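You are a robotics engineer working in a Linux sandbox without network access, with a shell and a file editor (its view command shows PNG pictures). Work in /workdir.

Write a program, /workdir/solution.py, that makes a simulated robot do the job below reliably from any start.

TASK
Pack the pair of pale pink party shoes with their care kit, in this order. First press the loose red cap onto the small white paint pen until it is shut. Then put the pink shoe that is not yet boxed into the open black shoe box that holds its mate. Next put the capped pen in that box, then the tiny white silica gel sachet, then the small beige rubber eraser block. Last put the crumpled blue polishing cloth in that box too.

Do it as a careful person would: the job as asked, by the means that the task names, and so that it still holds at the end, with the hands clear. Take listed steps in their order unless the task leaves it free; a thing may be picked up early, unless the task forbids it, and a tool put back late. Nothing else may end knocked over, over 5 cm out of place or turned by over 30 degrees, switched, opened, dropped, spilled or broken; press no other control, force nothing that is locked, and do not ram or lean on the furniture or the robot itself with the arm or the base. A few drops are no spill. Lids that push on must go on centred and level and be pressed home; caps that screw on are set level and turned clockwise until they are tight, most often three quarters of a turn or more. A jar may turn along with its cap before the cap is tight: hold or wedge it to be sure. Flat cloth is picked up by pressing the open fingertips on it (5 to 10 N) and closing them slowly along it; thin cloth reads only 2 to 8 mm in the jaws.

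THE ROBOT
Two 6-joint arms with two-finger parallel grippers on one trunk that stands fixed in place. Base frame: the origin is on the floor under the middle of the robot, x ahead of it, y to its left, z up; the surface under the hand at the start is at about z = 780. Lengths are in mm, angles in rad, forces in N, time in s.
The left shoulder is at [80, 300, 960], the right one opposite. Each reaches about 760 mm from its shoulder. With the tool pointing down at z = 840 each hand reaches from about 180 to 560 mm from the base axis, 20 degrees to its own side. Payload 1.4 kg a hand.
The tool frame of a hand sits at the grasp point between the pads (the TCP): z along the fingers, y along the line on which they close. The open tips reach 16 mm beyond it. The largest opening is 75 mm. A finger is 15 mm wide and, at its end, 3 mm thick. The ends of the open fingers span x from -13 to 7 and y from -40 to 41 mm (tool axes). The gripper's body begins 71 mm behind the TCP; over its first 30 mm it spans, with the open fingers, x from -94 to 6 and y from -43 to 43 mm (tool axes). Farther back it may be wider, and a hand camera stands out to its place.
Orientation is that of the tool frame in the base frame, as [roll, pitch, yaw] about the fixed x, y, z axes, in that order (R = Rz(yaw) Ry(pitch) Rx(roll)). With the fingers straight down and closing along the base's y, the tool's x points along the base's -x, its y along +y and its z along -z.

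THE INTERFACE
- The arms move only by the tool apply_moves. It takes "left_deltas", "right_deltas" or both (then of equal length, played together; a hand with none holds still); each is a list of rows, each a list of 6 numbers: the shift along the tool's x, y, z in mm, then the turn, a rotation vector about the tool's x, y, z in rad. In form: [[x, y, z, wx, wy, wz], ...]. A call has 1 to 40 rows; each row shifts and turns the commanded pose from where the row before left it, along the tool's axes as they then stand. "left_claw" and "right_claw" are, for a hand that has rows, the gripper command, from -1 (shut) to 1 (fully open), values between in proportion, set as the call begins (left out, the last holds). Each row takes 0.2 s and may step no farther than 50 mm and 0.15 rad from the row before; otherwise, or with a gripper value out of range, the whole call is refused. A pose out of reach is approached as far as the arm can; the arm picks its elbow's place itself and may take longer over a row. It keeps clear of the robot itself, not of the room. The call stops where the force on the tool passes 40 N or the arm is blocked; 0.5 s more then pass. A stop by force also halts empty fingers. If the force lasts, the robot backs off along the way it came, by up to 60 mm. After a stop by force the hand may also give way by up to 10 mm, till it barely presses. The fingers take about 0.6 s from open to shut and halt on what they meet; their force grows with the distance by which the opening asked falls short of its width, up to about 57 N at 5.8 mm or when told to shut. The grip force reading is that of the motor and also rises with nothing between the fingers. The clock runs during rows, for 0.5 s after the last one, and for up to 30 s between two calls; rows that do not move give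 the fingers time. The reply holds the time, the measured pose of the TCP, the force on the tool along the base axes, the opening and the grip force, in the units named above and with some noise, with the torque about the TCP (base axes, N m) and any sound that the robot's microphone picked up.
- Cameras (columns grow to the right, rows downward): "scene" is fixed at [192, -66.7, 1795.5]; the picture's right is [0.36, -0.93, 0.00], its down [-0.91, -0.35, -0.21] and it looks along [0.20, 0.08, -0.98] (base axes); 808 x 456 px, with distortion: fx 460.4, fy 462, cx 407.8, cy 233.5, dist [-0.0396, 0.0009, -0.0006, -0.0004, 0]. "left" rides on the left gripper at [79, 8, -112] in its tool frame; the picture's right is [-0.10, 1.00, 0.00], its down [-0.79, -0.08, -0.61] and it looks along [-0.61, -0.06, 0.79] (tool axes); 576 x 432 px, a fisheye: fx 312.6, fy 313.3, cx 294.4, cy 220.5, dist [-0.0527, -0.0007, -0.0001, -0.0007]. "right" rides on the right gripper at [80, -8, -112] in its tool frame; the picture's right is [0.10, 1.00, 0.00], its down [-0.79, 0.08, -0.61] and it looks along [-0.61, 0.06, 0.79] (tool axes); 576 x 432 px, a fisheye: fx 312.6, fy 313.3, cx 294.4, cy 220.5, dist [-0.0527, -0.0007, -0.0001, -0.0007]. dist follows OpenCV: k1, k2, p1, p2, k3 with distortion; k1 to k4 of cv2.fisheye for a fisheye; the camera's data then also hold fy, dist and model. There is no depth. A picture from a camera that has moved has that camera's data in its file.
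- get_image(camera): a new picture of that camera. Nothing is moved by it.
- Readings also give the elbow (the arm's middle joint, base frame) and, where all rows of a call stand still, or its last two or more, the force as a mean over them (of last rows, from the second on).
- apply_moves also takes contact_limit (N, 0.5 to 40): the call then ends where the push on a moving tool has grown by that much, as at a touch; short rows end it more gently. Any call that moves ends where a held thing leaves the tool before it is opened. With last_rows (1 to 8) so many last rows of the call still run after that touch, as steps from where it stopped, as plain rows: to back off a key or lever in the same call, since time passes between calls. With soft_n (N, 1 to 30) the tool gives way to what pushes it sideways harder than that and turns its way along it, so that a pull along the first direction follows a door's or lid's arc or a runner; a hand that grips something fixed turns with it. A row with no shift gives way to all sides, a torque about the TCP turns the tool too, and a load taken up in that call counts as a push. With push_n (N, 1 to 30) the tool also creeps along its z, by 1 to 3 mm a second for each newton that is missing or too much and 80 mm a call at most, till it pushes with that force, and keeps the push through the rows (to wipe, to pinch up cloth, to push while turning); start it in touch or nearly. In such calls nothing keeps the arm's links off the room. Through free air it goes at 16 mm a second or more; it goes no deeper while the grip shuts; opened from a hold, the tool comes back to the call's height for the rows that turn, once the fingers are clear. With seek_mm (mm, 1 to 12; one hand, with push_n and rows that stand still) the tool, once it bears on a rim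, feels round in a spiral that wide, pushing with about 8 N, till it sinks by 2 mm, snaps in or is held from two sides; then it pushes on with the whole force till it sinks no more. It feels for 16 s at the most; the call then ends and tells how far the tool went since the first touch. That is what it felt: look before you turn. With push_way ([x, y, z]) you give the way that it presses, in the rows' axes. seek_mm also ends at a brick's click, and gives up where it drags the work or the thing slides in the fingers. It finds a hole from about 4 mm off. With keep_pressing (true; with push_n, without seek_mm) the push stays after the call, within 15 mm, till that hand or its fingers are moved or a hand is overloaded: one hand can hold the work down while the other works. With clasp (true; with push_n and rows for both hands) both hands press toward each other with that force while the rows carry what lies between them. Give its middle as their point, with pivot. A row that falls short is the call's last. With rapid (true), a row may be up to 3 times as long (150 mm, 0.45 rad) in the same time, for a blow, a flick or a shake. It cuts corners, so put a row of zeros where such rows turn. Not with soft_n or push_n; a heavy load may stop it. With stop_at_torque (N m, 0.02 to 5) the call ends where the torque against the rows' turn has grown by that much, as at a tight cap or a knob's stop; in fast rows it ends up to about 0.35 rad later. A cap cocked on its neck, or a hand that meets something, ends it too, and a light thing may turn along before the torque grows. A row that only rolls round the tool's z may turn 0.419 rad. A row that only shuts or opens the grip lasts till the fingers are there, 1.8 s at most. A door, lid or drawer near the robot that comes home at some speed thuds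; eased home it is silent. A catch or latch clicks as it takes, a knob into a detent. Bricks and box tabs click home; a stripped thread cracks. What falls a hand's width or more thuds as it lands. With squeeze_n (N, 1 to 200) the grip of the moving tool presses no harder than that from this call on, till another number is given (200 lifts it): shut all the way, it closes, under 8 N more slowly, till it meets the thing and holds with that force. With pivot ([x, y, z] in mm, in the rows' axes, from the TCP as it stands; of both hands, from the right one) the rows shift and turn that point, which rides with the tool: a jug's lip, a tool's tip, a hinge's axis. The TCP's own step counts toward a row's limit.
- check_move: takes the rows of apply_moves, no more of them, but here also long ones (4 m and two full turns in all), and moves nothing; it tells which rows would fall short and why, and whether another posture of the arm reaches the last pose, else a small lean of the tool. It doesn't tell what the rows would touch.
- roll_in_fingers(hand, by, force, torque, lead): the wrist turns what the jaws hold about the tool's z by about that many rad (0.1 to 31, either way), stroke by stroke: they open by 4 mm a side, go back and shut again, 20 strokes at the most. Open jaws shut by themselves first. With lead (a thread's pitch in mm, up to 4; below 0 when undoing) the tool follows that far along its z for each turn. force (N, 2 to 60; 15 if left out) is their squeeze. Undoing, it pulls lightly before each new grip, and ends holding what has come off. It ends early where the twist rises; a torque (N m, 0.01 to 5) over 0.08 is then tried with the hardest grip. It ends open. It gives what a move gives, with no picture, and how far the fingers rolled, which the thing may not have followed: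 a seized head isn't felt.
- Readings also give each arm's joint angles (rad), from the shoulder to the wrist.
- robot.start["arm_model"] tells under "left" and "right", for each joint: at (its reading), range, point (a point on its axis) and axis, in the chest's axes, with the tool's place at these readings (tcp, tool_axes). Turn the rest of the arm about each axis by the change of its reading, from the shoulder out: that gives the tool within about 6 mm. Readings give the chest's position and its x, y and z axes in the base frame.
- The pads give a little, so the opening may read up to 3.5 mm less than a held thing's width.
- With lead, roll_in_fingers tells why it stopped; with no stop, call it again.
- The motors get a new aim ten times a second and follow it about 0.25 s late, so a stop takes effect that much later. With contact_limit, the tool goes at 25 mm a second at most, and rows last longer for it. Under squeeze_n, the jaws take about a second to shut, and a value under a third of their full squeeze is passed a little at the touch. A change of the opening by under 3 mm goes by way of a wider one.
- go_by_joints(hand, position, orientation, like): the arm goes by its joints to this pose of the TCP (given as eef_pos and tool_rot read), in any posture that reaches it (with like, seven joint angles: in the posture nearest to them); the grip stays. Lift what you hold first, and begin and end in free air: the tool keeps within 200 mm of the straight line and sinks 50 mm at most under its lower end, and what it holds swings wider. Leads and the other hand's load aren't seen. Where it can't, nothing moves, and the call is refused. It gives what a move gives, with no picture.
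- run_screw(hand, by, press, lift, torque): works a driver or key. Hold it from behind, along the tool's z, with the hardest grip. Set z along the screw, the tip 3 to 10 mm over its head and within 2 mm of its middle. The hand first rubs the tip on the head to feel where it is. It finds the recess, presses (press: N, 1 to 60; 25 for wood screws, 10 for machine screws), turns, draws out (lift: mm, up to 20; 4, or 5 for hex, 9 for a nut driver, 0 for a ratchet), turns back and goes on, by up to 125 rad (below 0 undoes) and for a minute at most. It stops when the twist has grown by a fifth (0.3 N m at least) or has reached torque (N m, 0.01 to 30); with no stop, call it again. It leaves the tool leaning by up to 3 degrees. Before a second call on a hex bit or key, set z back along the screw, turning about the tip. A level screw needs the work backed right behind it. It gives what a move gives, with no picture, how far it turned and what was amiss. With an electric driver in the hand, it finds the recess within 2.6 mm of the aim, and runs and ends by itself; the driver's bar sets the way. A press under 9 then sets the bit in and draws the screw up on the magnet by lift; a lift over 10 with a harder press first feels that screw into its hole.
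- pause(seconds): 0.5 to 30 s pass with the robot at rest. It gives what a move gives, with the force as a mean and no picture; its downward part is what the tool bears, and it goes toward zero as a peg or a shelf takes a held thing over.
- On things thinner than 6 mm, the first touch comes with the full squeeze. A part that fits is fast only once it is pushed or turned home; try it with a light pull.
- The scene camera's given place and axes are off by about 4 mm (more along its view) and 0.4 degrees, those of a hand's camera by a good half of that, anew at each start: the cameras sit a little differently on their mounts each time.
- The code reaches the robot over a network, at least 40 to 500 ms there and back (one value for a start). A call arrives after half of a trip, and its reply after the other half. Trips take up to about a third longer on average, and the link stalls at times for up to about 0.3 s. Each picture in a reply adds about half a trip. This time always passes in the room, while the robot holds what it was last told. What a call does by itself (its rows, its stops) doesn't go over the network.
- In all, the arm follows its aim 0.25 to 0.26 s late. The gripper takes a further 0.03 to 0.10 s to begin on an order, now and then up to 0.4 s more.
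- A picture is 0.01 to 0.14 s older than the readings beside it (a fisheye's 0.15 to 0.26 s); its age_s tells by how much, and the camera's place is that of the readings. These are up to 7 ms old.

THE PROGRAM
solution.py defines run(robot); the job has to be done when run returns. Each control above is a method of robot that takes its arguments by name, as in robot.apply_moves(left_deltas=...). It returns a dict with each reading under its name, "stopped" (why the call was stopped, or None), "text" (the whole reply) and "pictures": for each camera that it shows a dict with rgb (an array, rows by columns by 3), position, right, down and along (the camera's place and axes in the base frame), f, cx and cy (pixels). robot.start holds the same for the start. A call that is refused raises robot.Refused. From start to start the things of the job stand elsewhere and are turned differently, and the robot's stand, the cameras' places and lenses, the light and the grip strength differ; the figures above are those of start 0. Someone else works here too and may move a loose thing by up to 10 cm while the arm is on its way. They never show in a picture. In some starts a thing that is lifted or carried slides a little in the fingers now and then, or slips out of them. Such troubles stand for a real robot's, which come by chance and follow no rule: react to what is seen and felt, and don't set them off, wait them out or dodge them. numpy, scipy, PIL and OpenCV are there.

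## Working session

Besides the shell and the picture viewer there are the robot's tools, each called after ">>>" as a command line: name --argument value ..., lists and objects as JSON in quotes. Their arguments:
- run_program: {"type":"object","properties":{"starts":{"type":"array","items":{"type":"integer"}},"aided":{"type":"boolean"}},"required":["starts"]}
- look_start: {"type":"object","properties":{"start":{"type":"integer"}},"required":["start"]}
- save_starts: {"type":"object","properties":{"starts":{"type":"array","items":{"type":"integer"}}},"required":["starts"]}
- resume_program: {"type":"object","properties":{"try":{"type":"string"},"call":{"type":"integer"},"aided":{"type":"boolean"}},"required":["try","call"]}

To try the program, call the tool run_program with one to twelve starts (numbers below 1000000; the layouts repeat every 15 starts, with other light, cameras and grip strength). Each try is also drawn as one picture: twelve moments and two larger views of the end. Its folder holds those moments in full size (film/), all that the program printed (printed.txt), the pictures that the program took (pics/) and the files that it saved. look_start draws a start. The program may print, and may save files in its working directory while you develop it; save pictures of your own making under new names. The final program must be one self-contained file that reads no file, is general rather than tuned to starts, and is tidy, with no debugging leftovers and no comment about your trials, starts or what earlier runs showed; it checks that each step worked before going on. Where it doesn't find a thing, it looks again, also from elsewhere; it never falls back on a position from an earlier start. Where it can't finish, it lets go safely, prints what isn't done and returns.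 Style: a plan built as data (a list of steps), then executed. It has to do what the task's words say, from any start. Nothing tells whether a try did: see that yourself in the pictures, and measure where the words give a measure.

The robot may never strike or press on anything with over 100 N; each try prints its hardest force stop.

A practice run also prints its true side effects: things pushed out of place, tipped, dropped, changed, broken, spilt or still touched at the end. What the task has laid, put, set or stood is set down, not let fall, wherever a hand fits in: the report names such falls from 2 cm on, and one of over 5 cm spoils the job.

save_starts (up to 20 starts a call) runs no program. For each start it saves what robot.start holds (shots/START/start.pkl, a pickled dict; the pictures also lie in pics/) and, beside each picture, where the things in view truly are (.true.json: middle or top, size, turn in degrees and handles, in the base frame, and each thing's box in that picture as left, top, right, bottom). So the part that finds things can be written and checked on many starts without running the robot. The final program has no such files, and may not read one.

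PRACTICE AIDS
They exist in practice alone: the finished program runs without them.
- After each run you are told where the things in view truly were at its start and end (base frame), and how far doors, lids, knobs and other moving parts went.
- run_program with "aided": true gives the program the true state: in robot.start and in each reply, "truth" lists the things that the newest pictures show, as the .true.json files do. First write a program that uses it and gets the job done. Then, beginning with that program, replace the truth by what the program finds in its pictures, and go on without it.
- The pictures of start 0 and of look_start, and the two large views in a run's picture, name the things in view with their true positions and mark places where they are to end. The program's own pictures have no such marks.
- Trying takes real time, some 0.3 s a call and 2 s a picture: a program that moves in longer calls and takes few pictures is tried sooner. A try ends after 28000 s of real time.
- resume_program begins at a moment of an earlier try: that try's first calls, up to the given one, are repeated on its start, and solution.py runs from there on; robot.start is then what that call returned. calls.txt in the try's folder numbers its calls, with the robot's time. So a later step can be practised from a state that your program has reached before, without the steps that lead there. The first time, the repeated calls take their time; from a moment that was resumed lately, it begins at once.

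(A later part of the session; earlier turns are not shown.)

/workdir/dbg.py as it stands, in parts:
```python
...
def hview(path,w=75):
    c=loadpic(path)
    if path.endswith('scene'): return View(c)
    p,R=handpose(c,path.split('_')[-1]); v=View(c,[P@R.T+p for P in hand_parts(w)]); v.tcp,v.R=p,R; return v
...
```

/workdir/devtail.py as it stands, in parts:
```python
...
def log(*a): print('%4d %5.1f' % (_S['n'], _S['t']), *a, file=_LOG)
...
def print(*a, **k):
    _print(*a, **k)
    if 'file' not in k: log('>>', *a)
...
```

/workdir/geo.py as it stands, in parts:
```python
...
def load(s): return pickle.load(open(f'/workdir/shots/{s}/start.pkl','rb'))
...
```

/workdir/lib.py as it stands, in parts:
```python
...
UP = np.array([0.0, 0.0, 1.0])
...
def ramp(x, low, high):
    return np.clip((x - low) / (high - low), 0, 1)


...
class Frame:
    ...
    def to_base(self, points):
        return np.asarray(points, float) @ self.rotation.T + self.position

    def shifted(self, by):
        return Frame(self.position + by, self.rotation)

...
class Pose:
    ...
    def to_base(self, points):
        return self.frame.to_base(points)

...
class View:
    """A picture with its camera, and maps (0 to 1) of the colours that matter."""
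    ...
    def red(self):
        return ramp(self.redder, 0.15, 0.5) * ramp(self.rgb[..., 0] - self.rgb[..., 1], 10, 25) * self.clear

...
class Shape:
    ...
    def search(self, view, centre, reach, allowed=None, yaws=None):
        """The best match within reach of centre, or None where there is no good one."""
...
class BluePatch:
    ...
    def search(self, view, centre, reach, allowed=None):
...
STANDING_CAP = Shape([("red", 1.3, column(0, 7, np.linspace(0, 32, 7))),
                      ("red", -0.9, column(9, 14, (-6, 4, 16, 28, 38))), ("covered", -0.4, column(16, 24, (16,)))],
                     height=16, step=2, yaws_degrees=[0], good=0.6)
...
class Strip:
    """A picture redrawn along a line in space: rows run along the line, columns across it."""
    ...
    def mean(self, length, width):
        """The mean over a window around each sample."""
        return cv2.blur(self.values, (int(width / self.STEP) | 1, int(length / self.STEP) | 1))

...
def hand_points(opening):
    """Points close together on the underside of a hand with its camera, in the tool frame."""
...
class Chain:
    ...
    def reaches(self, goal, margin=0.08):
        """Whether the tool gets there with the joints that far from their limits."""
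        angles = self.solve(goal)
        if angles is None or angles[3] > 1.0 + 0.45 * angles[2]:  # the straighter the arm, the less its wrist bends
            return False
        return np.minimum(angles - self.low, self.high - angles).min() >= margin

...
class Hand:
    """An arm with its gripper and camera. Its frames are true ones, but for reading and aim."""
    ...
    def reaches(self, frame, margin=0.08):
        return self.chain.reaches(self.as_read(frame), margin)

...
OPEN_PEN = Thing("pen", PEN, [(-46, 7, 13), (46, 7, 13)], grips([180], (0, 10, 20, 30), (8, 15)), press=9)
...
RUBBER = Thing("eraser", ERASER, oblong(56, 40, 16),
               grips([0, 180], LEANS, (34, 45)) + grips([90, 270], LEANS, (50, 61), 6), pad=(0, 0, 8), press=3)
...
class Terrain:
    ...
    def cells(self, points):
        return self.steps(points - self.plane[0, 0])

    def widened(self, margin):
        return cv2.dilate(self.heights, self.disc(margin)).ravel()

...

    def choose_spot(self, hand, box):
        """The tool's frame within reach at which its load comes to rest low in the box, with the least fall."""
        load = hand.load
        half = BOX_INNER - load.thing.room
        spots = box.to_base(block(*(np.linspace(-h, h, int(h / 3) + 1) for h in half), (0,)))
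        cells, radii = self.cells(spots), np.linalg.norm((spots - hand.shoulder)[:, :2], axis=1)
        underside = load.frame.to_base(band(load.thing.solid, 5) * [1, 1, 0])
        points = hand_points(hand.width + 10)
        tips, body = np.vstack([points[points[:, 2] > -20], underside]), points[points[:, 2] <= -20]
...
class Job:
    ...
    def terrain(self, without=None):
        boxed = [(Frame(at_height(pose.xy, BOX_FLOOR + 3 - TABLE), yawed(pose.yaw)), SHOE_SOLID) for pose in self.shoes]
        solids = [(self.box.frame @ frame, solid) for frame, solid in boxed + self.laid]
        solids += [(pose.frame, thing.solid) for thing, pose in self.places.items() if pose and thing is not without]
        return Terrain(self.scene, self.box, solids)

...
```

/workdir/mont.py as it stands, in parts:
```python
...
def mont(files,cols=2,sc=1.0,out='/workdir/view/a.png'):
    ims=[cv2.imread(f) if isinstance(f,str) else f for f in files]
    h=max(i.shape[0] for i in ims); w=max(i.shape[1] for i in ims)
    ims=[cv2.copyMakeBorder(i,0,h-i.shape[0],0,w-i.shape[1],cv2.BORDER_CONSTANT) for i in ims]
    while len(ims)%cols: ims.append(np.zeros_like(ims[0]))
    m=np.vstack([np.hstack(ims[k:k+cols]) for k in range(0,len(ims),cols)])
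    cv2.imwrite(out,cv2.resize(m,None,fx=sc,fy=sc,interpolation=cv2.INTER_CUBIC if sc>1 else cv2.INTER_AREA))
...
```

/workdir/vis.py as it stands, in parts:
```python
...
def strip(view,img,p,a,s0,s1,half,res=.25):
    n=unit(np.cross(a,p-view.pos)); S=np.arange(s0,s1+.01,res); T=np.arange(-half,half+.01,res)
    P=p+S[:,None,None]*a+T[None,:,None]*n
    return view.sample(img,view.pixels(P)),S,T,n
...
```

View /workdir/view/a.png

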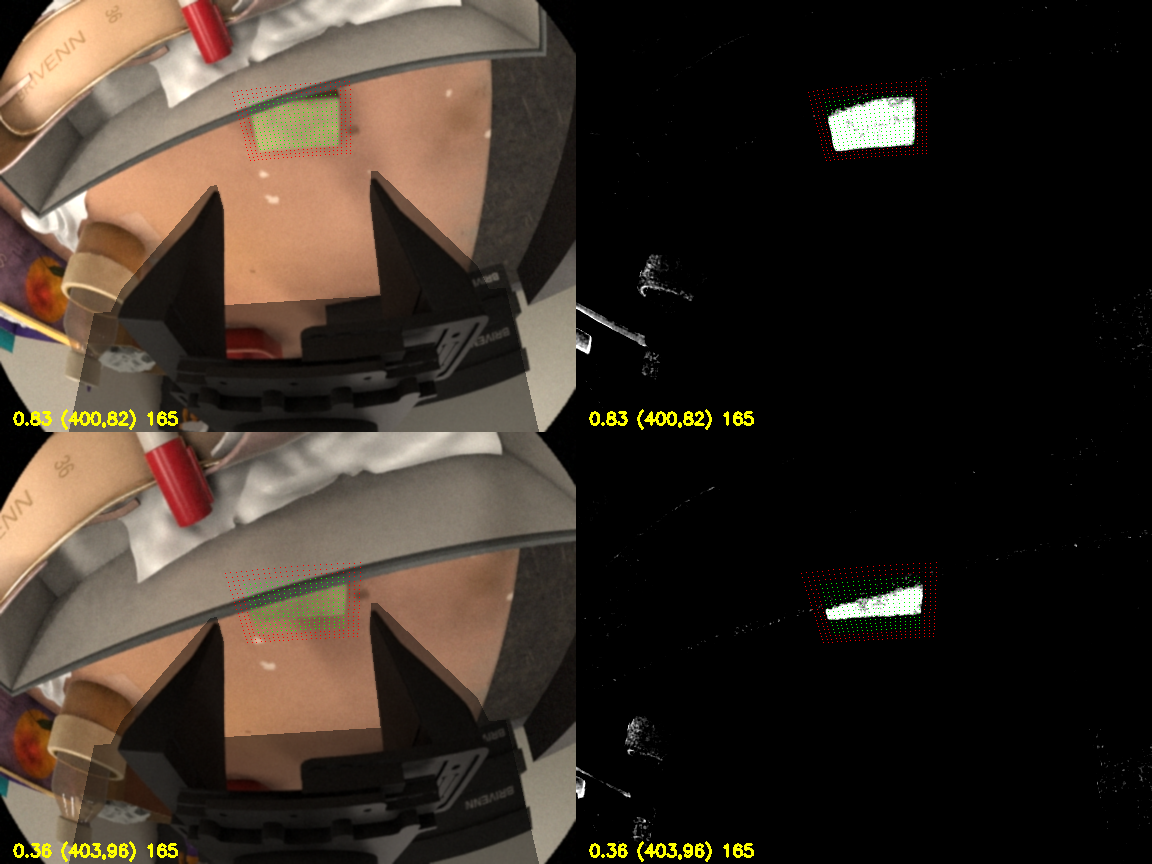

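```bash
cd /workdir; python3 - <<'E'
import re,glob
for r in sorted(glob.glob('runs/020_*'))+sorted(glob.glob('runs/017_*')):
    L=[re.sub(r' +',' ',l).replace('[ ','[').replace(' ]',']').strip() for l in open(r+'/log.txt')]
    i=[k for k,l in enumerate(L) if 'choose_grip shoe' in l][0]
    t0=[l for l in L[:i] if ' T shoe' in l][-1].split('shoe ')[1]
    c=[l for l in L[i:] if 'confirm' in l][0].split('-> ')[1]
    ts=[l.split('shoe ')[1] for l in L[i:] if ' T shoe' in l]
    lift=[t for t in ts if int(t[1:-1].split()[2])>855][0]
    low=[t for t in ts if 925<int(t[1:-1].split()[2])<950][:1]
    w=[l for l in L[i:] if 'move r' in l and ' w 5' in l][0].split(' w ')[1]
    print(r[5:],t0,c,'lift',lift,'over',low,w, re.search(r'turn=(\d+)',L[i]).group(1))
E
for s in 8 9 10 11 14 17 18; do grep "touch_down\|choose_spot" runs/020_start$s/log.txt | sed -e 's/  */ /g' | awk '{ $1="";$2=""; printf "%s",$0} END {print ""}' | sed -e 's/choose_spot/|/g' -e 's/touch_down above goal/->/g'; done
```

```text
020_start10 [407 -213 834 -84 0] (411 -209 8d s0.66) lift [398 -210 859 -80 3] over ['[398 -14 934 -94 3]'] 55.4 0
020_start11 [355 -232 834 89 0] (370 -224 179d s0.62) lift [346 -232 862 85 8] over ['[402 -22 932 86 10]'] 58.1 180
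020_start12 [365 -221 834 -103 0] (372 -221 -11d s0.57) lift [356 -217 863 -98 3] over ['[395 -13 936 -92 3]'] 55.7 0
020_start13 [351 -222 834 -92 0] (349 -228 0d s0.59) lift [342 -217 863 -87 4] over ['[395 -13 939 -91 3]'] 56.1 0
020_start14 [365 -221 834 -103 0] (366 -228 -11d s0.57) lift [360 -223 863 -103 6] over ['[401 -18 937 -97 6]'] 56.9 0
020_start15 [340 -188 834 95 0] (357 -180 -174d s0.66) lift [333 -185 863 91 8] over ['[402 30 931 86 8]'] 57.3 180
020_start16 [365 -221 834 -103 0] (371 -224 -11d s0.56) lift [357 -221 862 -99 3] over [] 55.4 0
020_start17 [415 -221 834 -103 0] (431 -213 -10d s0.56) lift [409 -225 861 -103 6] over ['[452 -23 932 -98 5]'] 57.0 0
020_start18 [340 -239 834 89 0] (348 -241 179d s0.63) lift [332 -237 863 88 7] over ['[401 -24 932 88 9]'] 58.1 180
020_start21 [399 -249 836 88 2] (414 -255 -180d s0.73) lift [393 -248 862 88 3] over ['[404 -30 933 87 4]'] 57.0 180
020_start8 [398 -223 834 99 0] (407 -222 -170d s0.66) lift [390 -221 860 97 7] over ['[400 -20 936 86 8]'] 58.2 180
020_start9 [344 -153 834 88 0] (358 -142 180d s0.60) lift [338 -151 858 90 4] over ['[405 26 943 90 4]'] 57.4 180
017_start2 [415 -221 834 -103 0] (426 -214 -12d s0.54) lift [410 -221 862 -103 5] over ['[453 -21 929 -97 6]'] 56.6 0
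017_start4 [379 -220 834 -98 0] (379 -218 -5d s0.59) lift [368 -218 861 -92 3] over ['[397 -13 936 -94 2]'] 54.9 0
017_start5 [350 -193 834 92 0] (364 -199 -177d s0.64) lift [344 -190 863 91 8] over ['[403 30 939 87 8]'] 57.2 180
017_start6 [399 -249 836 88 2] (404 -246 180d s0.67) lift [395 -245 861 89 7] over ['[405 -28 933 88 7]'] 56.7 180
017_start7 [369 -230 834 82 0] (382 -228 172d s0.66) lift [364 -227 861 80 8] over ['[398 -24 936 87 9]'] 57.7 180
  | [-6.1 21.6 57.9] [-90.7 14. 0. ]  -> -6.9  | [-103.2 58.7 60.2] [-60.7 14. 0. ]  -> -2.1  | [-12.1 27.8 67.3] [-75.7 14. 0. ]  -> -5.7  | [-21.2 -13. 68.1] [79.6 37. -0. ]  -> 0.8
  | [-6.1 -3.1 53.8] [-85.6 14. -0. ]  -> -8.7  | [ -6.1 -15.4 57.4] [-40.7 14. 0. ]  -> -4.2  | [-12.1 27.8 64. ] [-85.7 14. -0. ]  -> -5.5  | [-33.2 6.5 72.4] [55. 32. -0.]  -> -20.7
  | [ 0. 21.6 55.5] [-90.6 14. 0. ]  -> -9.4  | [97.1 -9.3 29.5] [ -0.6 26. -15. ]  -> -1.4  | [97.1 3.1 43.9] [-75.3 26. 15. ]  -> -8.1  | [-3. 0. 66.3] [49.8 32. -0. ]  -> -17.7
  | [-6.1 21.6 55.9] [-89.6 14. 0. ]  -> -6.8  | [-91.1 52.5 60.2] [-14.6 14. 0. ]  -> 4.3  | [-9.1 13. 63.4] [79.9 37. 0. ]  -> -6.3
  | [103.2 21.6 45.2] [-106. 14. 15.]  -> -12.9  | [85. 3.1 40.8] [-16. 26. 0.]  -> -9.7  | [97.1 -3.1 50.9] [-16. 34. -0.]  -> -10.3  | [ -9.1 -13. 61.3] [94.6 32. -0. ]  -> -20.2
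  | [ 0. -3.1 54.9] [-100. 14. 15.]  -> -1.0  | [109.3 -9.3 41.1] [-10. 38. -15.]  -> 4.5  | [103.2 3.1 51.5] [ 5.2 38. -15. ]  -> -2.2  | [69.5 -6.5 71.8] [31.4 37. -0. ]  -> -15.8
  | [-6.1 9.3 56.2] [-75.9 14. -0. ]  -> -10.7  | [-103.2 52.5 62.1] [-45.9 22. -0. ]  -> -6.0  | [-97.1 52.5 68. ] [-90.9 14. 0. ]  -> -9.1  | [-9.1 -6.5 61.3] [49. 32. 0.]  -> -8.8
```

```bash
cd /workdir; cat > t12.py <<'E'
import glob,sys; from dbg import *
import lib
def merit(view, tip, way, reach):
    strip = Strip(view, view.red, tip - 3.5 * way, way, (-reach - 4, reach + 4), reach + 4)
    neck = Strip(view, view.grey, tip - 3.5 * way, way, (-reach - 16, reach - 8), reach + 4)
    a=(1.4 * strip.mean(6, 2) - 1.9 * strip.mean(7.5, 8)); m = a * ramp(neck.mean(8, 3), 0.1, 0.5)
    return strip,a,m
for n in ('053','057','081','105'):
    v=hview(f'runs/020_start21/pics/{n}_left',11)
    tip=v.tcp+v.R@[40,1.1,-17.8]; way=v.R@np.array([np.cos(.5236),0,-np.sin(.5236)])
    s,a,m=merit(v,tip,way,10); print(n,a.max(),m.max())
    im=cv2.imread(f'runs/020_start21/pics/{n}_left.png')[110:190,250:330]
    globals().setdefault('ims',[]).extend([cv2.resize(im,None,fx=4,fy=4),cv2.resize(cv2.cvtColor((v.red[110:190,250:330]*255).astype(np.uint8),8),None,fx=4,fy=4)])
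mont(ims,4)
E
python3 t12.py
```

```text
053 0.70905674 0.70905674
057 0.7183055 0.7183055
081 0.6932012 0.6932012
105 0.6591406 0.6591406
```

View /workdir/view/a.png

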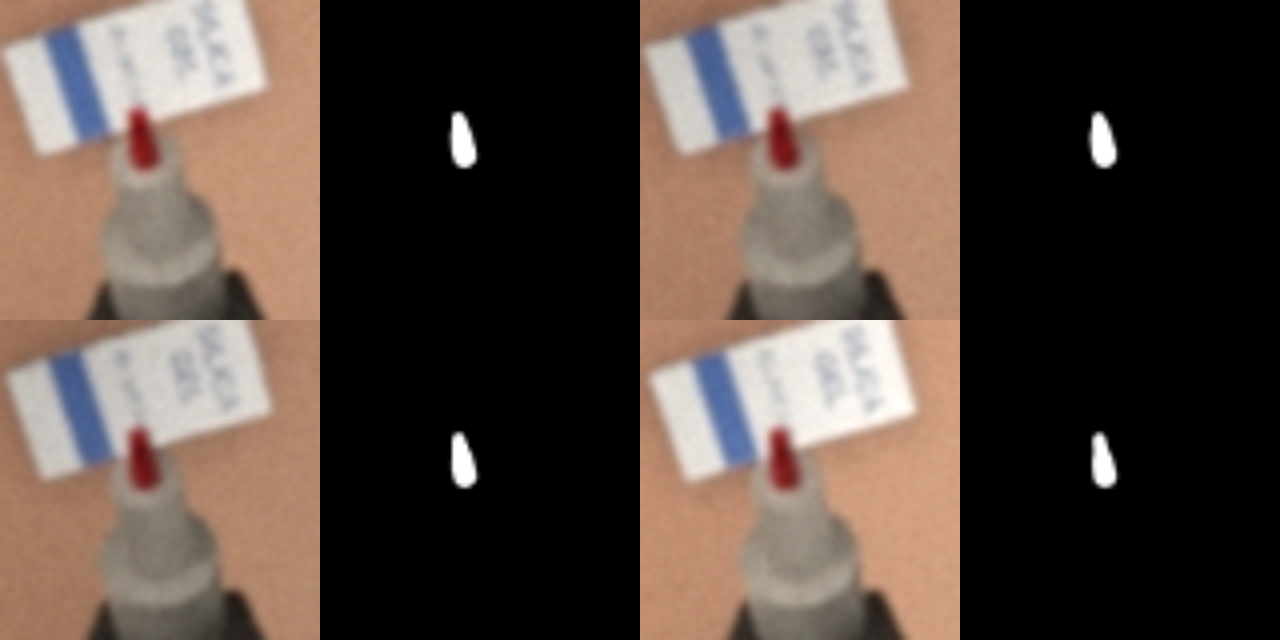

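```bash
cd /workdir; cat > off.py <<'E'
"""offline helpers: load a checkpoint of a run"""
import pickle, lib; from lib import *; from mont import mont; from geo import loadpic
np.set_printoptions(precision=1,suppress=True,linewidth=200)
def ck(run,n):
    objs={}; named={k:v for k,v in vars(lib).items() if isinstance(v,(Thing,Shape))}|{'FD':Hand.FIRST_DOUBT}
    class U(pickle.Unpickler):
        def find_class(s,m,n): return getattr(lib,n) if hasattr(lib,n) and 'numpy' not in m else super().find_class(m,n)
        def persistent_load(s,p):
            if p=='robot': return None
            if isinstance(p,str): return named[p]
            if p[0]=='view': return View(p[1])
            o=objs.setdefault(p[2],object.__new__(getattr(lib,p[1])))
            if p[3] is not None: vars(o).update(p[3])
            return o
    return U(open(f'runs/{run}/ck{n:03d}.pkl','rb')).load()
def options(job,hand,thing):
    s=job.terrain(thing); pose=job.places[thing]; maps=(s.widened(4),s.widened(12))
    for grip in thing.grips:
        grasp=thing.grasp(pose,grip); ok=hand.reaches(grasp),hand.reaches(grasp.shifted(thing.looks[-1]*UP))
        if not any(ok): continue
        p=grasp.to_base(hand_points(grip.opening)); c,z=s.cells(p),p[:,2]
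        print(grip.turn,grip.lean,ok,'cost',grip.cost,'sunk',np.array([max((h[c]-z).max(),0) for h in maps]),'risk %.1f'%(s.clutter.ravel()[c]*np.maximum(s.CLUTTER_TOP-z,0)).mean())
    return s
E
python3 - <<'E'
from off import *
j=ck('020_start21',18); s=options(j,j.left,OPEN_PEN)
j=ck('020_start11',127); print(); s2=options(j,j.left,RUBBER)
def show(s): return cv2.resize(np.dstack([np.clip((s.heights-780)*2,0,255),np.clip((s.heights-780)*2,0,255),s.clutter*255]).astype(np.uint8)[90:260,60:260][::-1,::-1],None,fx=2.5,fy=2.5)
mont([show(s),show(s2),'runs/020_start21/pics/135_right.png','runs/020_start21/pics/137_right.png'],2)
E
grep -c "calibrate . False" runs/020*/log.txt | tr '\n' ' '
```

```text
180 0 (np.True_, np.True_) cost 0.0 sunk [16. 16.] risk 0.0
180 10 (np.True_, np.True_) cost 2.5 sunk [13.4 14.7] risk 0.0
180 20 (np.True_, np.True_) cost 5.0 sunk [10.9 13.4] risk 0.0
180 30 (np.True_, np.True_) cost 7.5 sunk [ 8.5 12.2] risk 0.0

180 14 (np.True_, np.True_) cost 0.0 sunk [34.5 69.5] risk 0.0
180 6 (np.True_, np.True_) cost 2.0 sunk [40.3 72. ] risk 0.0
180 22 (np.True_, np.True_) cost 2.0 sunk [31.4 67.2] risk 0.0
180 30 (np.True_, np.True_) cost 4.0 sunk [29.5 65.3] risk 0.0
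180 38 (np.True_, np.True_) cost 6.0 sunk [16.9 63.8] risk 0.0
90 14 (np.True_, np.True_) cost 6.0 sunk [0.  0.7] risk 0.0
90 6 (np.True_, np.True_) cost 8.0 sunk [13.2 25.8] risk 0.0
90 22 (np.True_, np.True_) cost 8.0 sunk [0. 0.] risk 0.0
90 30 (np.True_, np.True_) cost 10.0 sunk [0. 0.] risk 0.0
90 38 (np.True_, np.True_) cost 12.0 sunk [0. 0.] risk 0.0
270 14 (np.True_, np.True_) cost 6.0 sunk [0. 0.] risk 0.0
270 6 (np.True_, np.True_) cost 8.0 sunk [0. 0.] risk 0.0
270 22 (np.True_, np.True_) cost 8.0 sunk [ 0.  16.6] risk 0.0
runs/020_start10/log.txt:1 runs/020_start11/log.txt:0 runs/020_start12/log.txt:0 runs/020_start13/log.txt:1 runs/020_start14/log.txt:0 runs/020_start15/log.txt:2 runs/020_start16/log.txt:1 runs/020_start17/log.txt:3 runs/020_start18/log.txt:1 runs/020_start21/log.txt:1 runs/020_start8/log.txt:1 runs/020_start9/log.txt:0 
```

View /workdir/view/a.png

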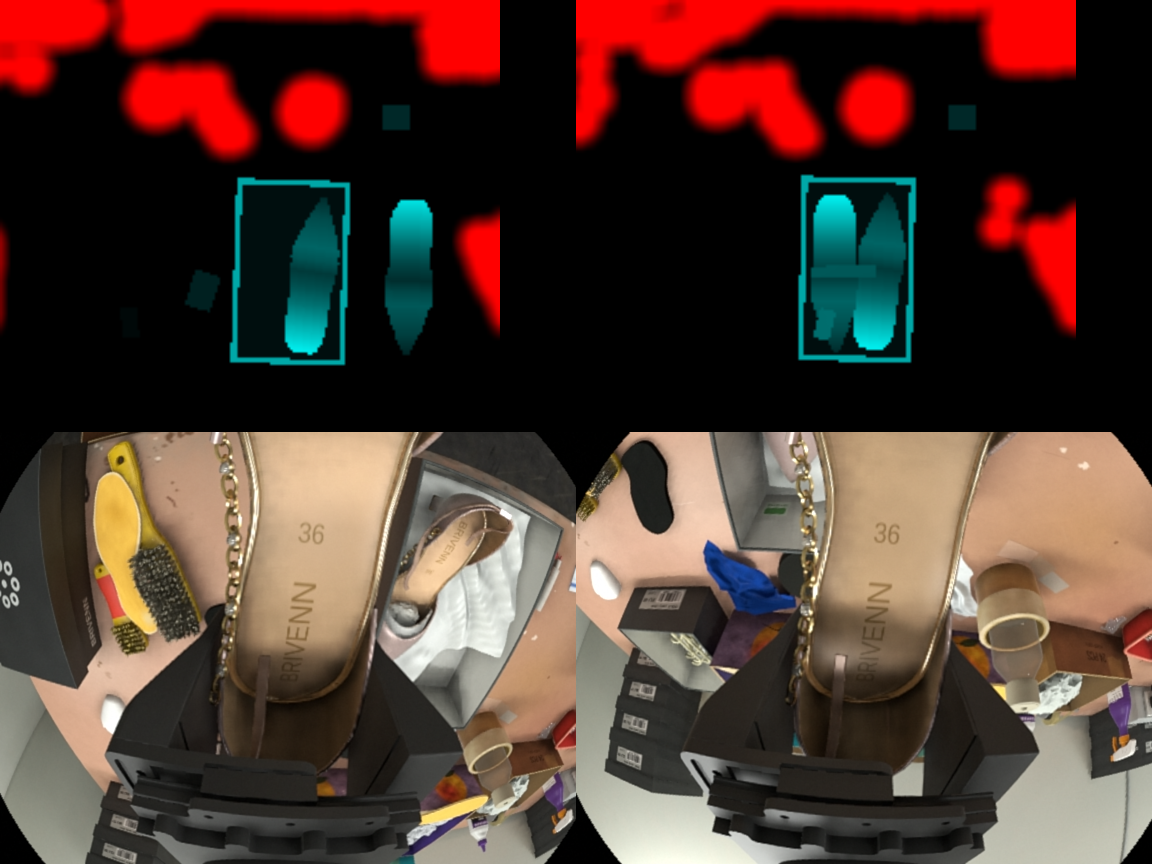

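```bash
cd /workdir; c() { sed -e 's/  */ /g' -e 's/\[ /[/g' -e 's/ \]/]/g' | cut -c1-${1:-140}; }; awk '$1<=28' runs/020_start9/log.txt | grep -v "set_fingers\|T cloth\|travel" | tail -n +8 | c; echo; for s in 8 10 13 15 16 17 18; do grep -B6 "calibrate . False" runs/020_start$s/log.txt | grep "choose_\|False" | sed "s/^/$s /" | c 110; done; echo; grep -c "slide_on" runs/020*/log.txt | tr '\n' ' '; for s in 8 9 10 11 12 13 14 15 16 17 18; do echo $s $(grep -c " bear " runs/020_start$s/log.txt) $(grep "slide_on\| press \|Done: press" runs/020_start$s/log.txt | awk '{print $2,$3,$4,$6}'); done
```

```text
 5 8.6 move l [398.6 299.6 937.6] lag [-1. 0.1 -7.4] [0.1 0.9 -0.1] w 74.9
 7 11.2 survey (414 -4 -2d s1.07) ['(-7 -36 -5d s0.00)'] {'pen': '(348 190 -177d s0.82)', 'cap': '(313 173 0d s1.02)', 'shoe': '(344 -149 17
 7 11.2 choose_grip cap right Grip(turn=100, lean=25, width=(9, 17), cost=2.0, back=0.0)
 8 16.9 T mate [403 -45 838 -97 0] 
 9 16.9 calibrate r True [354.8 -176.1 953.5] [3.1 -4.4 -0.9] [3.5 0.9 -3.]
 11 25.1 place r [316.2 166.9 883.3] lag [2.1 -0.7 0.4] [-0. -0.2 -0.1] w 74.9
 12 25.1 confirm (313 173 0d s1.02) -> (299 195 0d s0.87)
 13 28.1 place r [298.2 188.1 838.6] lag [-1.7 -1.8 -0.3] [-0.3 0.1 0.1] w 74.9
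 14 28.1 confirm (299 195 0d s0.87) -> (299 196 0d s0.85)
 15 30.9 place r [299.3 192.6 820.] lag [-0.8 2. 7.1] [0.6 -0.5 0.1] w 40.9
 16 33.0 T cap [314 169 796 -89 2] 
 17 34.0 T cap [315 165 796 -76 0] 
 17 34.0 >> press the cap onto the pen: the cap is not in the fingers, which read 0.0 mm
 20 39.4 T cap [313 161 796 -68 0] 
 20 39.4 move r [295.9 181.8 950.8] lag [-0.7 -1.6 5.8] [0.9 -0.1 0.4] w 11.9
 22 46.0 move l [281.3 401.9 1009.] lag [1.3 1.9 -1.] [0.2 0.1 -0.3] w 74.9
 23 46.0 survey (414 -4 -2d s1.07) ['(-6 -36 -5d s0.00)'] {'pen': '(348 190 -177d s0.84)', 'cap': '(316 162 0d s1.01)', 'shoe': '(345 -149 1
 23 46.0 choose_grip cap right Grip(turn=100, lean=25, width=(9, 17), cost=2.0, back=0.0)
 25 56.3 place r [315.6 156.4 882.2] lag [-1.5 -1. -0.7] [-0.3 0.1 0.] w 74.5
 26 56.3 confirm (316 162 0d s1.01) -> (304 180 0d s0.87)
 27 59.3 place r [306.1 176. 840.5] lag [0.7 0.6 1.6] [0.4 -0.3 0.1] w 74.5
 28 59.3 confirm (304 180 0d s0.87) -> (302 186 0d s0.79)

8 94 195.1 calibrate r False [478.2 -34. 980.] [1.8 0.3 0.2] [-3.1 -0.1 -0.1]
10 141 303.9 choose_spot [97.1 3.1 43.9] [-75.3 26. 15.]
10 143 310.5 calibrate l False [500.3 -50.3 948.7] [-1.4 -0.3 0.3] [-1.2 -0.2 -1.1]
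13 155 319.9 choose_spot [91.1 9.3 27.9] [-16.4 26. -0.]
13 157 323.7 calibrate l False [480.9 -43.7 935.6] [-9. 1.9 -3.2] [3. -2. 2.8]
15 230 530.2 calibrate r False [334.7 -190.8 1029.7] [2.3 0.1 0.3] [-0.1 -1.5 -0.4]
15 232 532.6 calibrate r False [297.6 -137.9 1031.1] [2.3 0.1 0.3] [-0.1 -1.5 -0.4]
16 218 465.6 choose_spot [-39.3 -13. 79.6] [-10. 25. -15.]
16 220 469.0 calibrate r False [343.7 -86.7 1031.3] [-1.3 5.2 -0.] [-3. -2.6 -1.7]
17 89 181.6 choose_spot [0. -3.1 54.9] [-100. 14. 15.]
17 91 189.0 calibrate l False [473.8 -46.7 949.] [12.2 14.7 -1.5] [3.5 -0.5 0.4]
17 112 232.4 choose_spot [109.3 -9.3 41.1] [-10. 38. -15.]
17 114 236.8 calibrate l False [585. -56.2 950.1] [13.9 16.8 -2.2] [3.9 -0.3 0.4]
17 134 277.8 choose_spot [103.2 3.1 51.5] [5.2 38. -15.]
17 136 281.2 calibrate l False [580. -41.7 948.7] [14.4 16.8 -2.8] [4. -0.2 0.4]
18 100 232.3 calibrate r False [481.8 -33.8 981.4] [3.6 -6.6 0.2] [-1.6 -0.4 0.9]

runs/020_start10/log.txt:1 runs/020_start11/log.txt:1 runs/020_start12/log.txt:1 runs/020_start13/log.txt:1 runs/020_start14/log.txt:1 runs/020_start15/log.txt:1 runs/020_start16/log.txt:1 runs/020_start17/log.txt:1 runs/020_start18/log.txt:3 runs/020_start21/log.txt:0 runs/020_start8/log.txt:3 runs/020_start9/log.txt:1 8 12 93.3 slide_on True -19.0 101.8 press False -19.2 117.0 slide_on True -20.4 125.5 press False -19.3 136.8 slide_on True -21.1 142.1 press True -21.0 166.4 >> Done: the
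9 3 34.0 >> press cap 133.4 slide_on True -17.0 138.6 press True -19.9 162.8 >> Done: the
10 3 94.2 slide_on True -19.2 99.5 press True -20.1 124.5 >> Done: the
11 3 94.9 slide_on True -21.0 100.3 press True -21.2 125.3 >> Done: the
12 4 106.0 slide_on True -19.2 111.2 press True -21.0 135.5 >> Done: the
13 4 106.1 slide_on True -19.7 111.4 press True -20.9 136.1 >> Done: the
14 3 99.4 slide_on True -17.6 105.0 press True -20.7 130.7 >> Done: the
15 4 116.3 slide_on True -18.9 121.8 press True -20.9 147.4 >> Done: the
16 3 95.3 slide_on True -17.9 100.5 press True -19.6 125.2 >> Done: the
17 3 86.8 slide_on True -17.7 91.9 press True -20.4 116.3 >> Done: the
18 12 116.3 slide_on True -17.8 125.6 press False -17.8 143.3 slide_on True -19.9 152.6 press False -19.1 166.7 slide_on True -19.8 172.4 press True -20.6 199.6 >> Done: the
```

```bash
cd /workdir; ls runs/020_start9/pics/*right.png | head -8 | tr '\n' ' '; python3 - <<'E'
import glob; from dbg import *
fs=sorted(glob.glob('runs/020_start9/pics/*_right.png'))
ims=[]
for f in fs[2:6]:
    v=hview(f[:-4]); r=STANDING_CAP.search(v,np.array([305,180.]),50); ims.append(show(v,STANDING_CAP,r,txt=f[-13:-10]+' z%.0f'%v.tcp[2]))
    print(f,v.tcp,r)
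fs=sorted(glob.glob('runs/020_start15/pics/*_right.png'))
ims+=[cv2.imread(f) for f in fs[-4:-2]]
mont(ims,3,.85)
E
```

```text
runs/020_start9/pics/000_right.png runs/020_start9/pics/011_right.png runs/020_start9/pics/015_right.png runs/020_start9/pics/018_right.png runs/020_start9/pics/034_right.png runs/020_start9/pics/037_right.png runs/020_start9/pics/067_right.png runs/020_start9/pics/071_right.png runs/020_start9/pics/015_right.png [313.12 172.29 884.95] Pose(x=np.float64(297.0), y=np.float64(204.0), yaw=np.float64(0.0), score=0.8266434669494629)
runs/020_start9/pics/018_right.png [295.75 193.58 840.  ] Pose(x=np.float64(295.75), y=np.float64(203.25), yaw=np.float64(0.0), score=0.8069808483123779)
runs/020_start9/pics/034_right.png [313.2  161.72 883.3 ] Pose(x=np.float64(301.0), y=np.float64(196.0), yaw=np.float64(0.0), score=0.8544137477874756)
runs/020_start9/pics/037_right.png [303.39 181.19 841.6 ] Pose(x=np.float64(298.75), y=np.float64(196.75), yaw=np.float64(0.0), score=0.7575161457061768)
```

View /workdir/view/a.png

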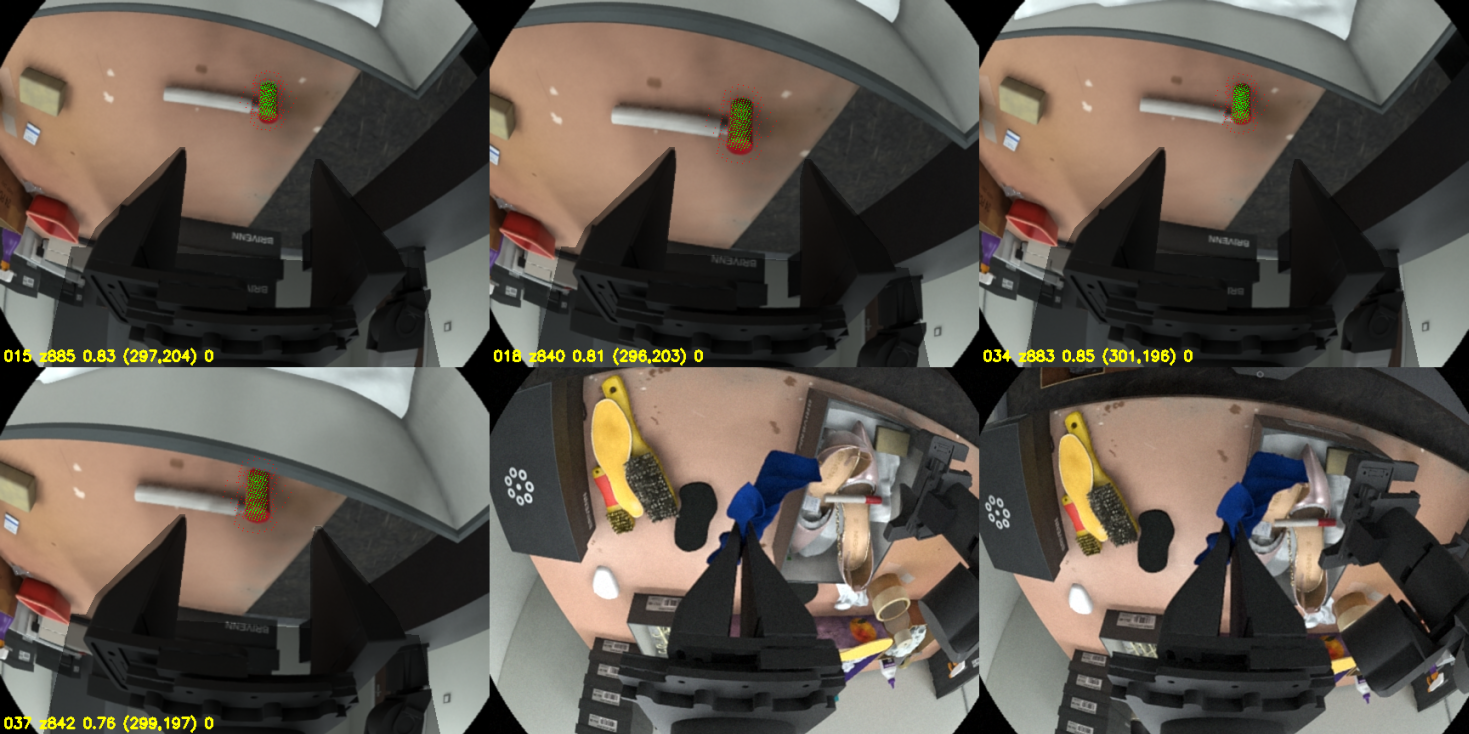

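```bash
cd /workdir && ls && wc -l src/*.py && cat build.sh mk.sh && cat devtail.py
```

```text
__pycache__
boxes.py
build.sh
dbg.py
dev.py
devtail.py
geo.py
kin.py
lg.sh
lib.py
mk.sh
mock.py
mont.py
off.py
pics
runs
shots
sm.py
solution.py
src
src_v1
start0
t1.py
t10.py
t11.py
t12.py
t2.py
t3.py
t4.py
t5.py
t6.py
t7.py
t8.py
t9.py
t_scene.py
tg.py
tg2.py
view
vis.py
  128 src/a_head.py
  278 src/b_view.py
   94 src/c_edges.py
   88 src/d_arm.py
  186 src/e_hand.py
  148 src/f_plan.py
  148 src/g_cap.py
  301 src/h_job.py
 1371 total
#!/bin/bash
cd /workdir; cat src/[a-z]_*.py > lib.py
#!/bin/bash
cd /workdir; ./build.sh; cat lib.py devtail.py > solution.py; [ -n "$1" ] && echo "$1" >> solution.py; python3 -m py_compile solution.py


# ======== development logging
np.set_printoptions(precision=1, suppress=True, linewidth=220)
_LOG = open('log.txt', 'w', buffering=1); _S = dict(t=0, n=0, truth={}, pic='')
def log(*a): print('%4d %5.1f' % (_S['n'], _S['t']), *a, file=_LOG)
_NAMES = {'paint pen': 'pen', 'pen cap': 'cap', 'right party shoe': 'shoe', 'left party shoe': 'mate', 'silica gel sachet': 'sachet', 'crepe eraser': 'eraser', 'polishing cloth': 'cloth', 'open shoe box': 'box'}
class _Proxy:
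    def __init__(s, r): s.r = r; s.start = r.start; s.Refused = r.Refused; s.note(r.start)
    def note(s, r):
        _S['t'] = r.get('t', _S['t'])
        for t in r.get('truth', []):
            k = _NAMES.get(t['name'])
            if k:
                v = np.array(list(t.get('centre', t.get('top'))) + [t.get('yaw', 0), t.get('tilt', 0)], float); o = _S['truth'].get(k)
                if o is None or abs(v - o).max() > 2.5: _S['truth'][k] = v; log('      T', k, v.astype(int), (np.array(t['corners']).astype(int).tolist(), t.get('top_z')) if k == 'cloth' else '')
    def __getattr__(s, name):
        def call(**a):
            r = getattr(s.r, name)(**a); _S['n'] += 1; s.note(r)
            ex = [l for l in r['text'].split('\n') if l and not l.strip().startswith(('left', 'right', 'chest', 't:', 'truth', 'stops so'))]
            if r['stopped'] or (ex and name != 'get_image'): log('   !!', name, r['stopped'], str(ex)[:400])
            return r
        return call
def _ang(R): return Rotation.from_matrix(R @ DOWN.T).as_euler('ZYX', degrees=True) * [1, -1, 1]
def _fp(p): return None if p is None else '(%.0f %.0f %.0fd s%.2f)' % (p.x, p.y, np.degrees(p.yaw), p.score)
def _wrap(cls, name, say):
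    f = getattr(cls, name)
    def g(*a, **k):
        r = f(*a, **k); log(name, *say(r, *a, **k)); return r
    setattr(cls, name, g)
def _hs(h): return (h.side[0], h.frame.position, 'lag', h.reading.position - h.aim.position, np.degrees(turn_vector(h.reading.rotation @ h.aim.rotation.T)), 'w', h.width)
_wrap(Hand, 'move', lambda r, h, *a, **k: _hs(h)); _wrap(Hand, 'place', lambda r, h, *a, **k: _hs(h)); _wrap(Hand, 'set_fingers', lambda r, h, *a, **k: _hs(h))
_wrap(Hand, 'touch_down', lambda r, h, g: ('above goal %.1f' % (h.frame.position[2] - g.position[2]),)); _wrap(Hand, 'travel', lambda r, h, *a, **k: _hs(h))
_wrap(Hand, 'calibrate', lambda r, h, b: (h.side[0], r, h.frame.position, h.error[:3], np.degrees(h.error[3:])))
_wrap(Shape, 'confirm', lambda r, s, v, p: (_fp(p), '->', _fp(r)))
_wrap(Job, 'survey', lambda r, j: (_fp(j.box), [_fp(p) for p in j.shoes], {t.name: _fp(p) for t, p in j.places.items()}))
_wrap(Terrain, 'choose_grip', lambda g, s, h, t, p: (t.name, h.side, g))
_wrap(Terrain, 'choose_spot', lambda f, s, h, b: (b.from_base(f.position), _ang(f.rotation)))
def _mf(c): g, a, s = c.misfit(); return 'gap %.1f aside %.1f swing %.1f' % (g, np.linalg.norm(a), np.degrees(np.linalg.norm(s))), 'shift', c.shift, 'nib', c.nib
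_wrap(Capping, 'gauge', lambda r, c, *a: (r, *_mf(c))); _wrap(Capping, 'bear', lambda r, c, *a: _mf(c)[:1]); _wrap(Capping, 'slide_on', lambda r, c: (r, *_mf(c))); _wrap(Capping, 'press', lambda r, c: (r, *_mf(c)))
_release = Job.release
def _rel(j, h):
    if DEVLOOK: h.look()
    log('release', h.load.thing.name, (h.frame @ h.load.frame).position); _release(j, h)
    if DEVLOOK: h.look()
Job.release = _rel
_print = print
def print(*a, **k):
    _print(*a, **k)
    if 'file' not in k: log('>>', *a)
import pickle
_vinit = View.__init__
def _vi(s, picture, hidden=()): _vinit(s, picture, hidden); s._raw = picture
View.__init__ = _vi
def _named(): return {k: v for k, v in globals().items() if isinstance(v, (Thing, Shape))} | {'FD': Hand.FIRST_DOUBT}
def _save(job):
    ids = {id(v): k for k, v in _named().items()}
    class P(pickle.Pickler):
        def persistent_id(s, o):
            if isinstance(o, _Proxy): return 'robot'
            if isinstance(o, View): return ('view', o._raw)
            if isinstance(o, (Job, Hand, Chain, Frame, Pose, Load, Grip)): return ('obj', type(o).__name__, id(o), None if id(o) in seen else seen.add(id(o)) or vars(o))
            return ids.get(id(o))
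    seen = set(); job.left.readings.pop('pictures', None)
    with open('ck%03d.pkl' % _S['n'], 'wb') as f: P(f).dump(job)
def _load(path, robot):
    objs = {}
    class U(pickle.Unpickler):
        def persistent_load(s, p):
            if p == 'robot': return robot
            if isinstance(p, str): return _named()[p]
            if p[0] == 'view': return View(p[1])
            o = objs.setdefault(p[2], object.__new__(globals()[p[1]]))
            if p[3] is not None: vars(o).update(p[3])
            return o
    return U(open(path, 'rb')).load()
for _name in ('survey', 'pick'):
    def _ck(f):
        def g(j, *a): f(j, *a); _save(j)
        return g
    setattr(Job, _name, _ck(getattr(Job, _name)))
_run = run
DEVLOOK, STEPS, RESUME, EXPERIMENT = False, None, None, None
def run(robot):
    try:
        if STEPS is None and EXPERIMENT is None: return _run(_Proxy(robot))
        robot = _Proxy(robot)
        if RESUME: _S['n'] = RESUME[1]
        job = _load('/workdir/runs/%s/ck%03d.pkl' % RESUME, robot) if RESUME else Job(robot)
        if EXPERIMENT: EXPERIMENT(job)
        for i in STEPS or []: print('Done:' if carry_out(job, PLAN[i]) else 'FAILED:', PLAN[i].words)
    except Exception:
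        import traceback; log(traceback.format_exc()); raise
```

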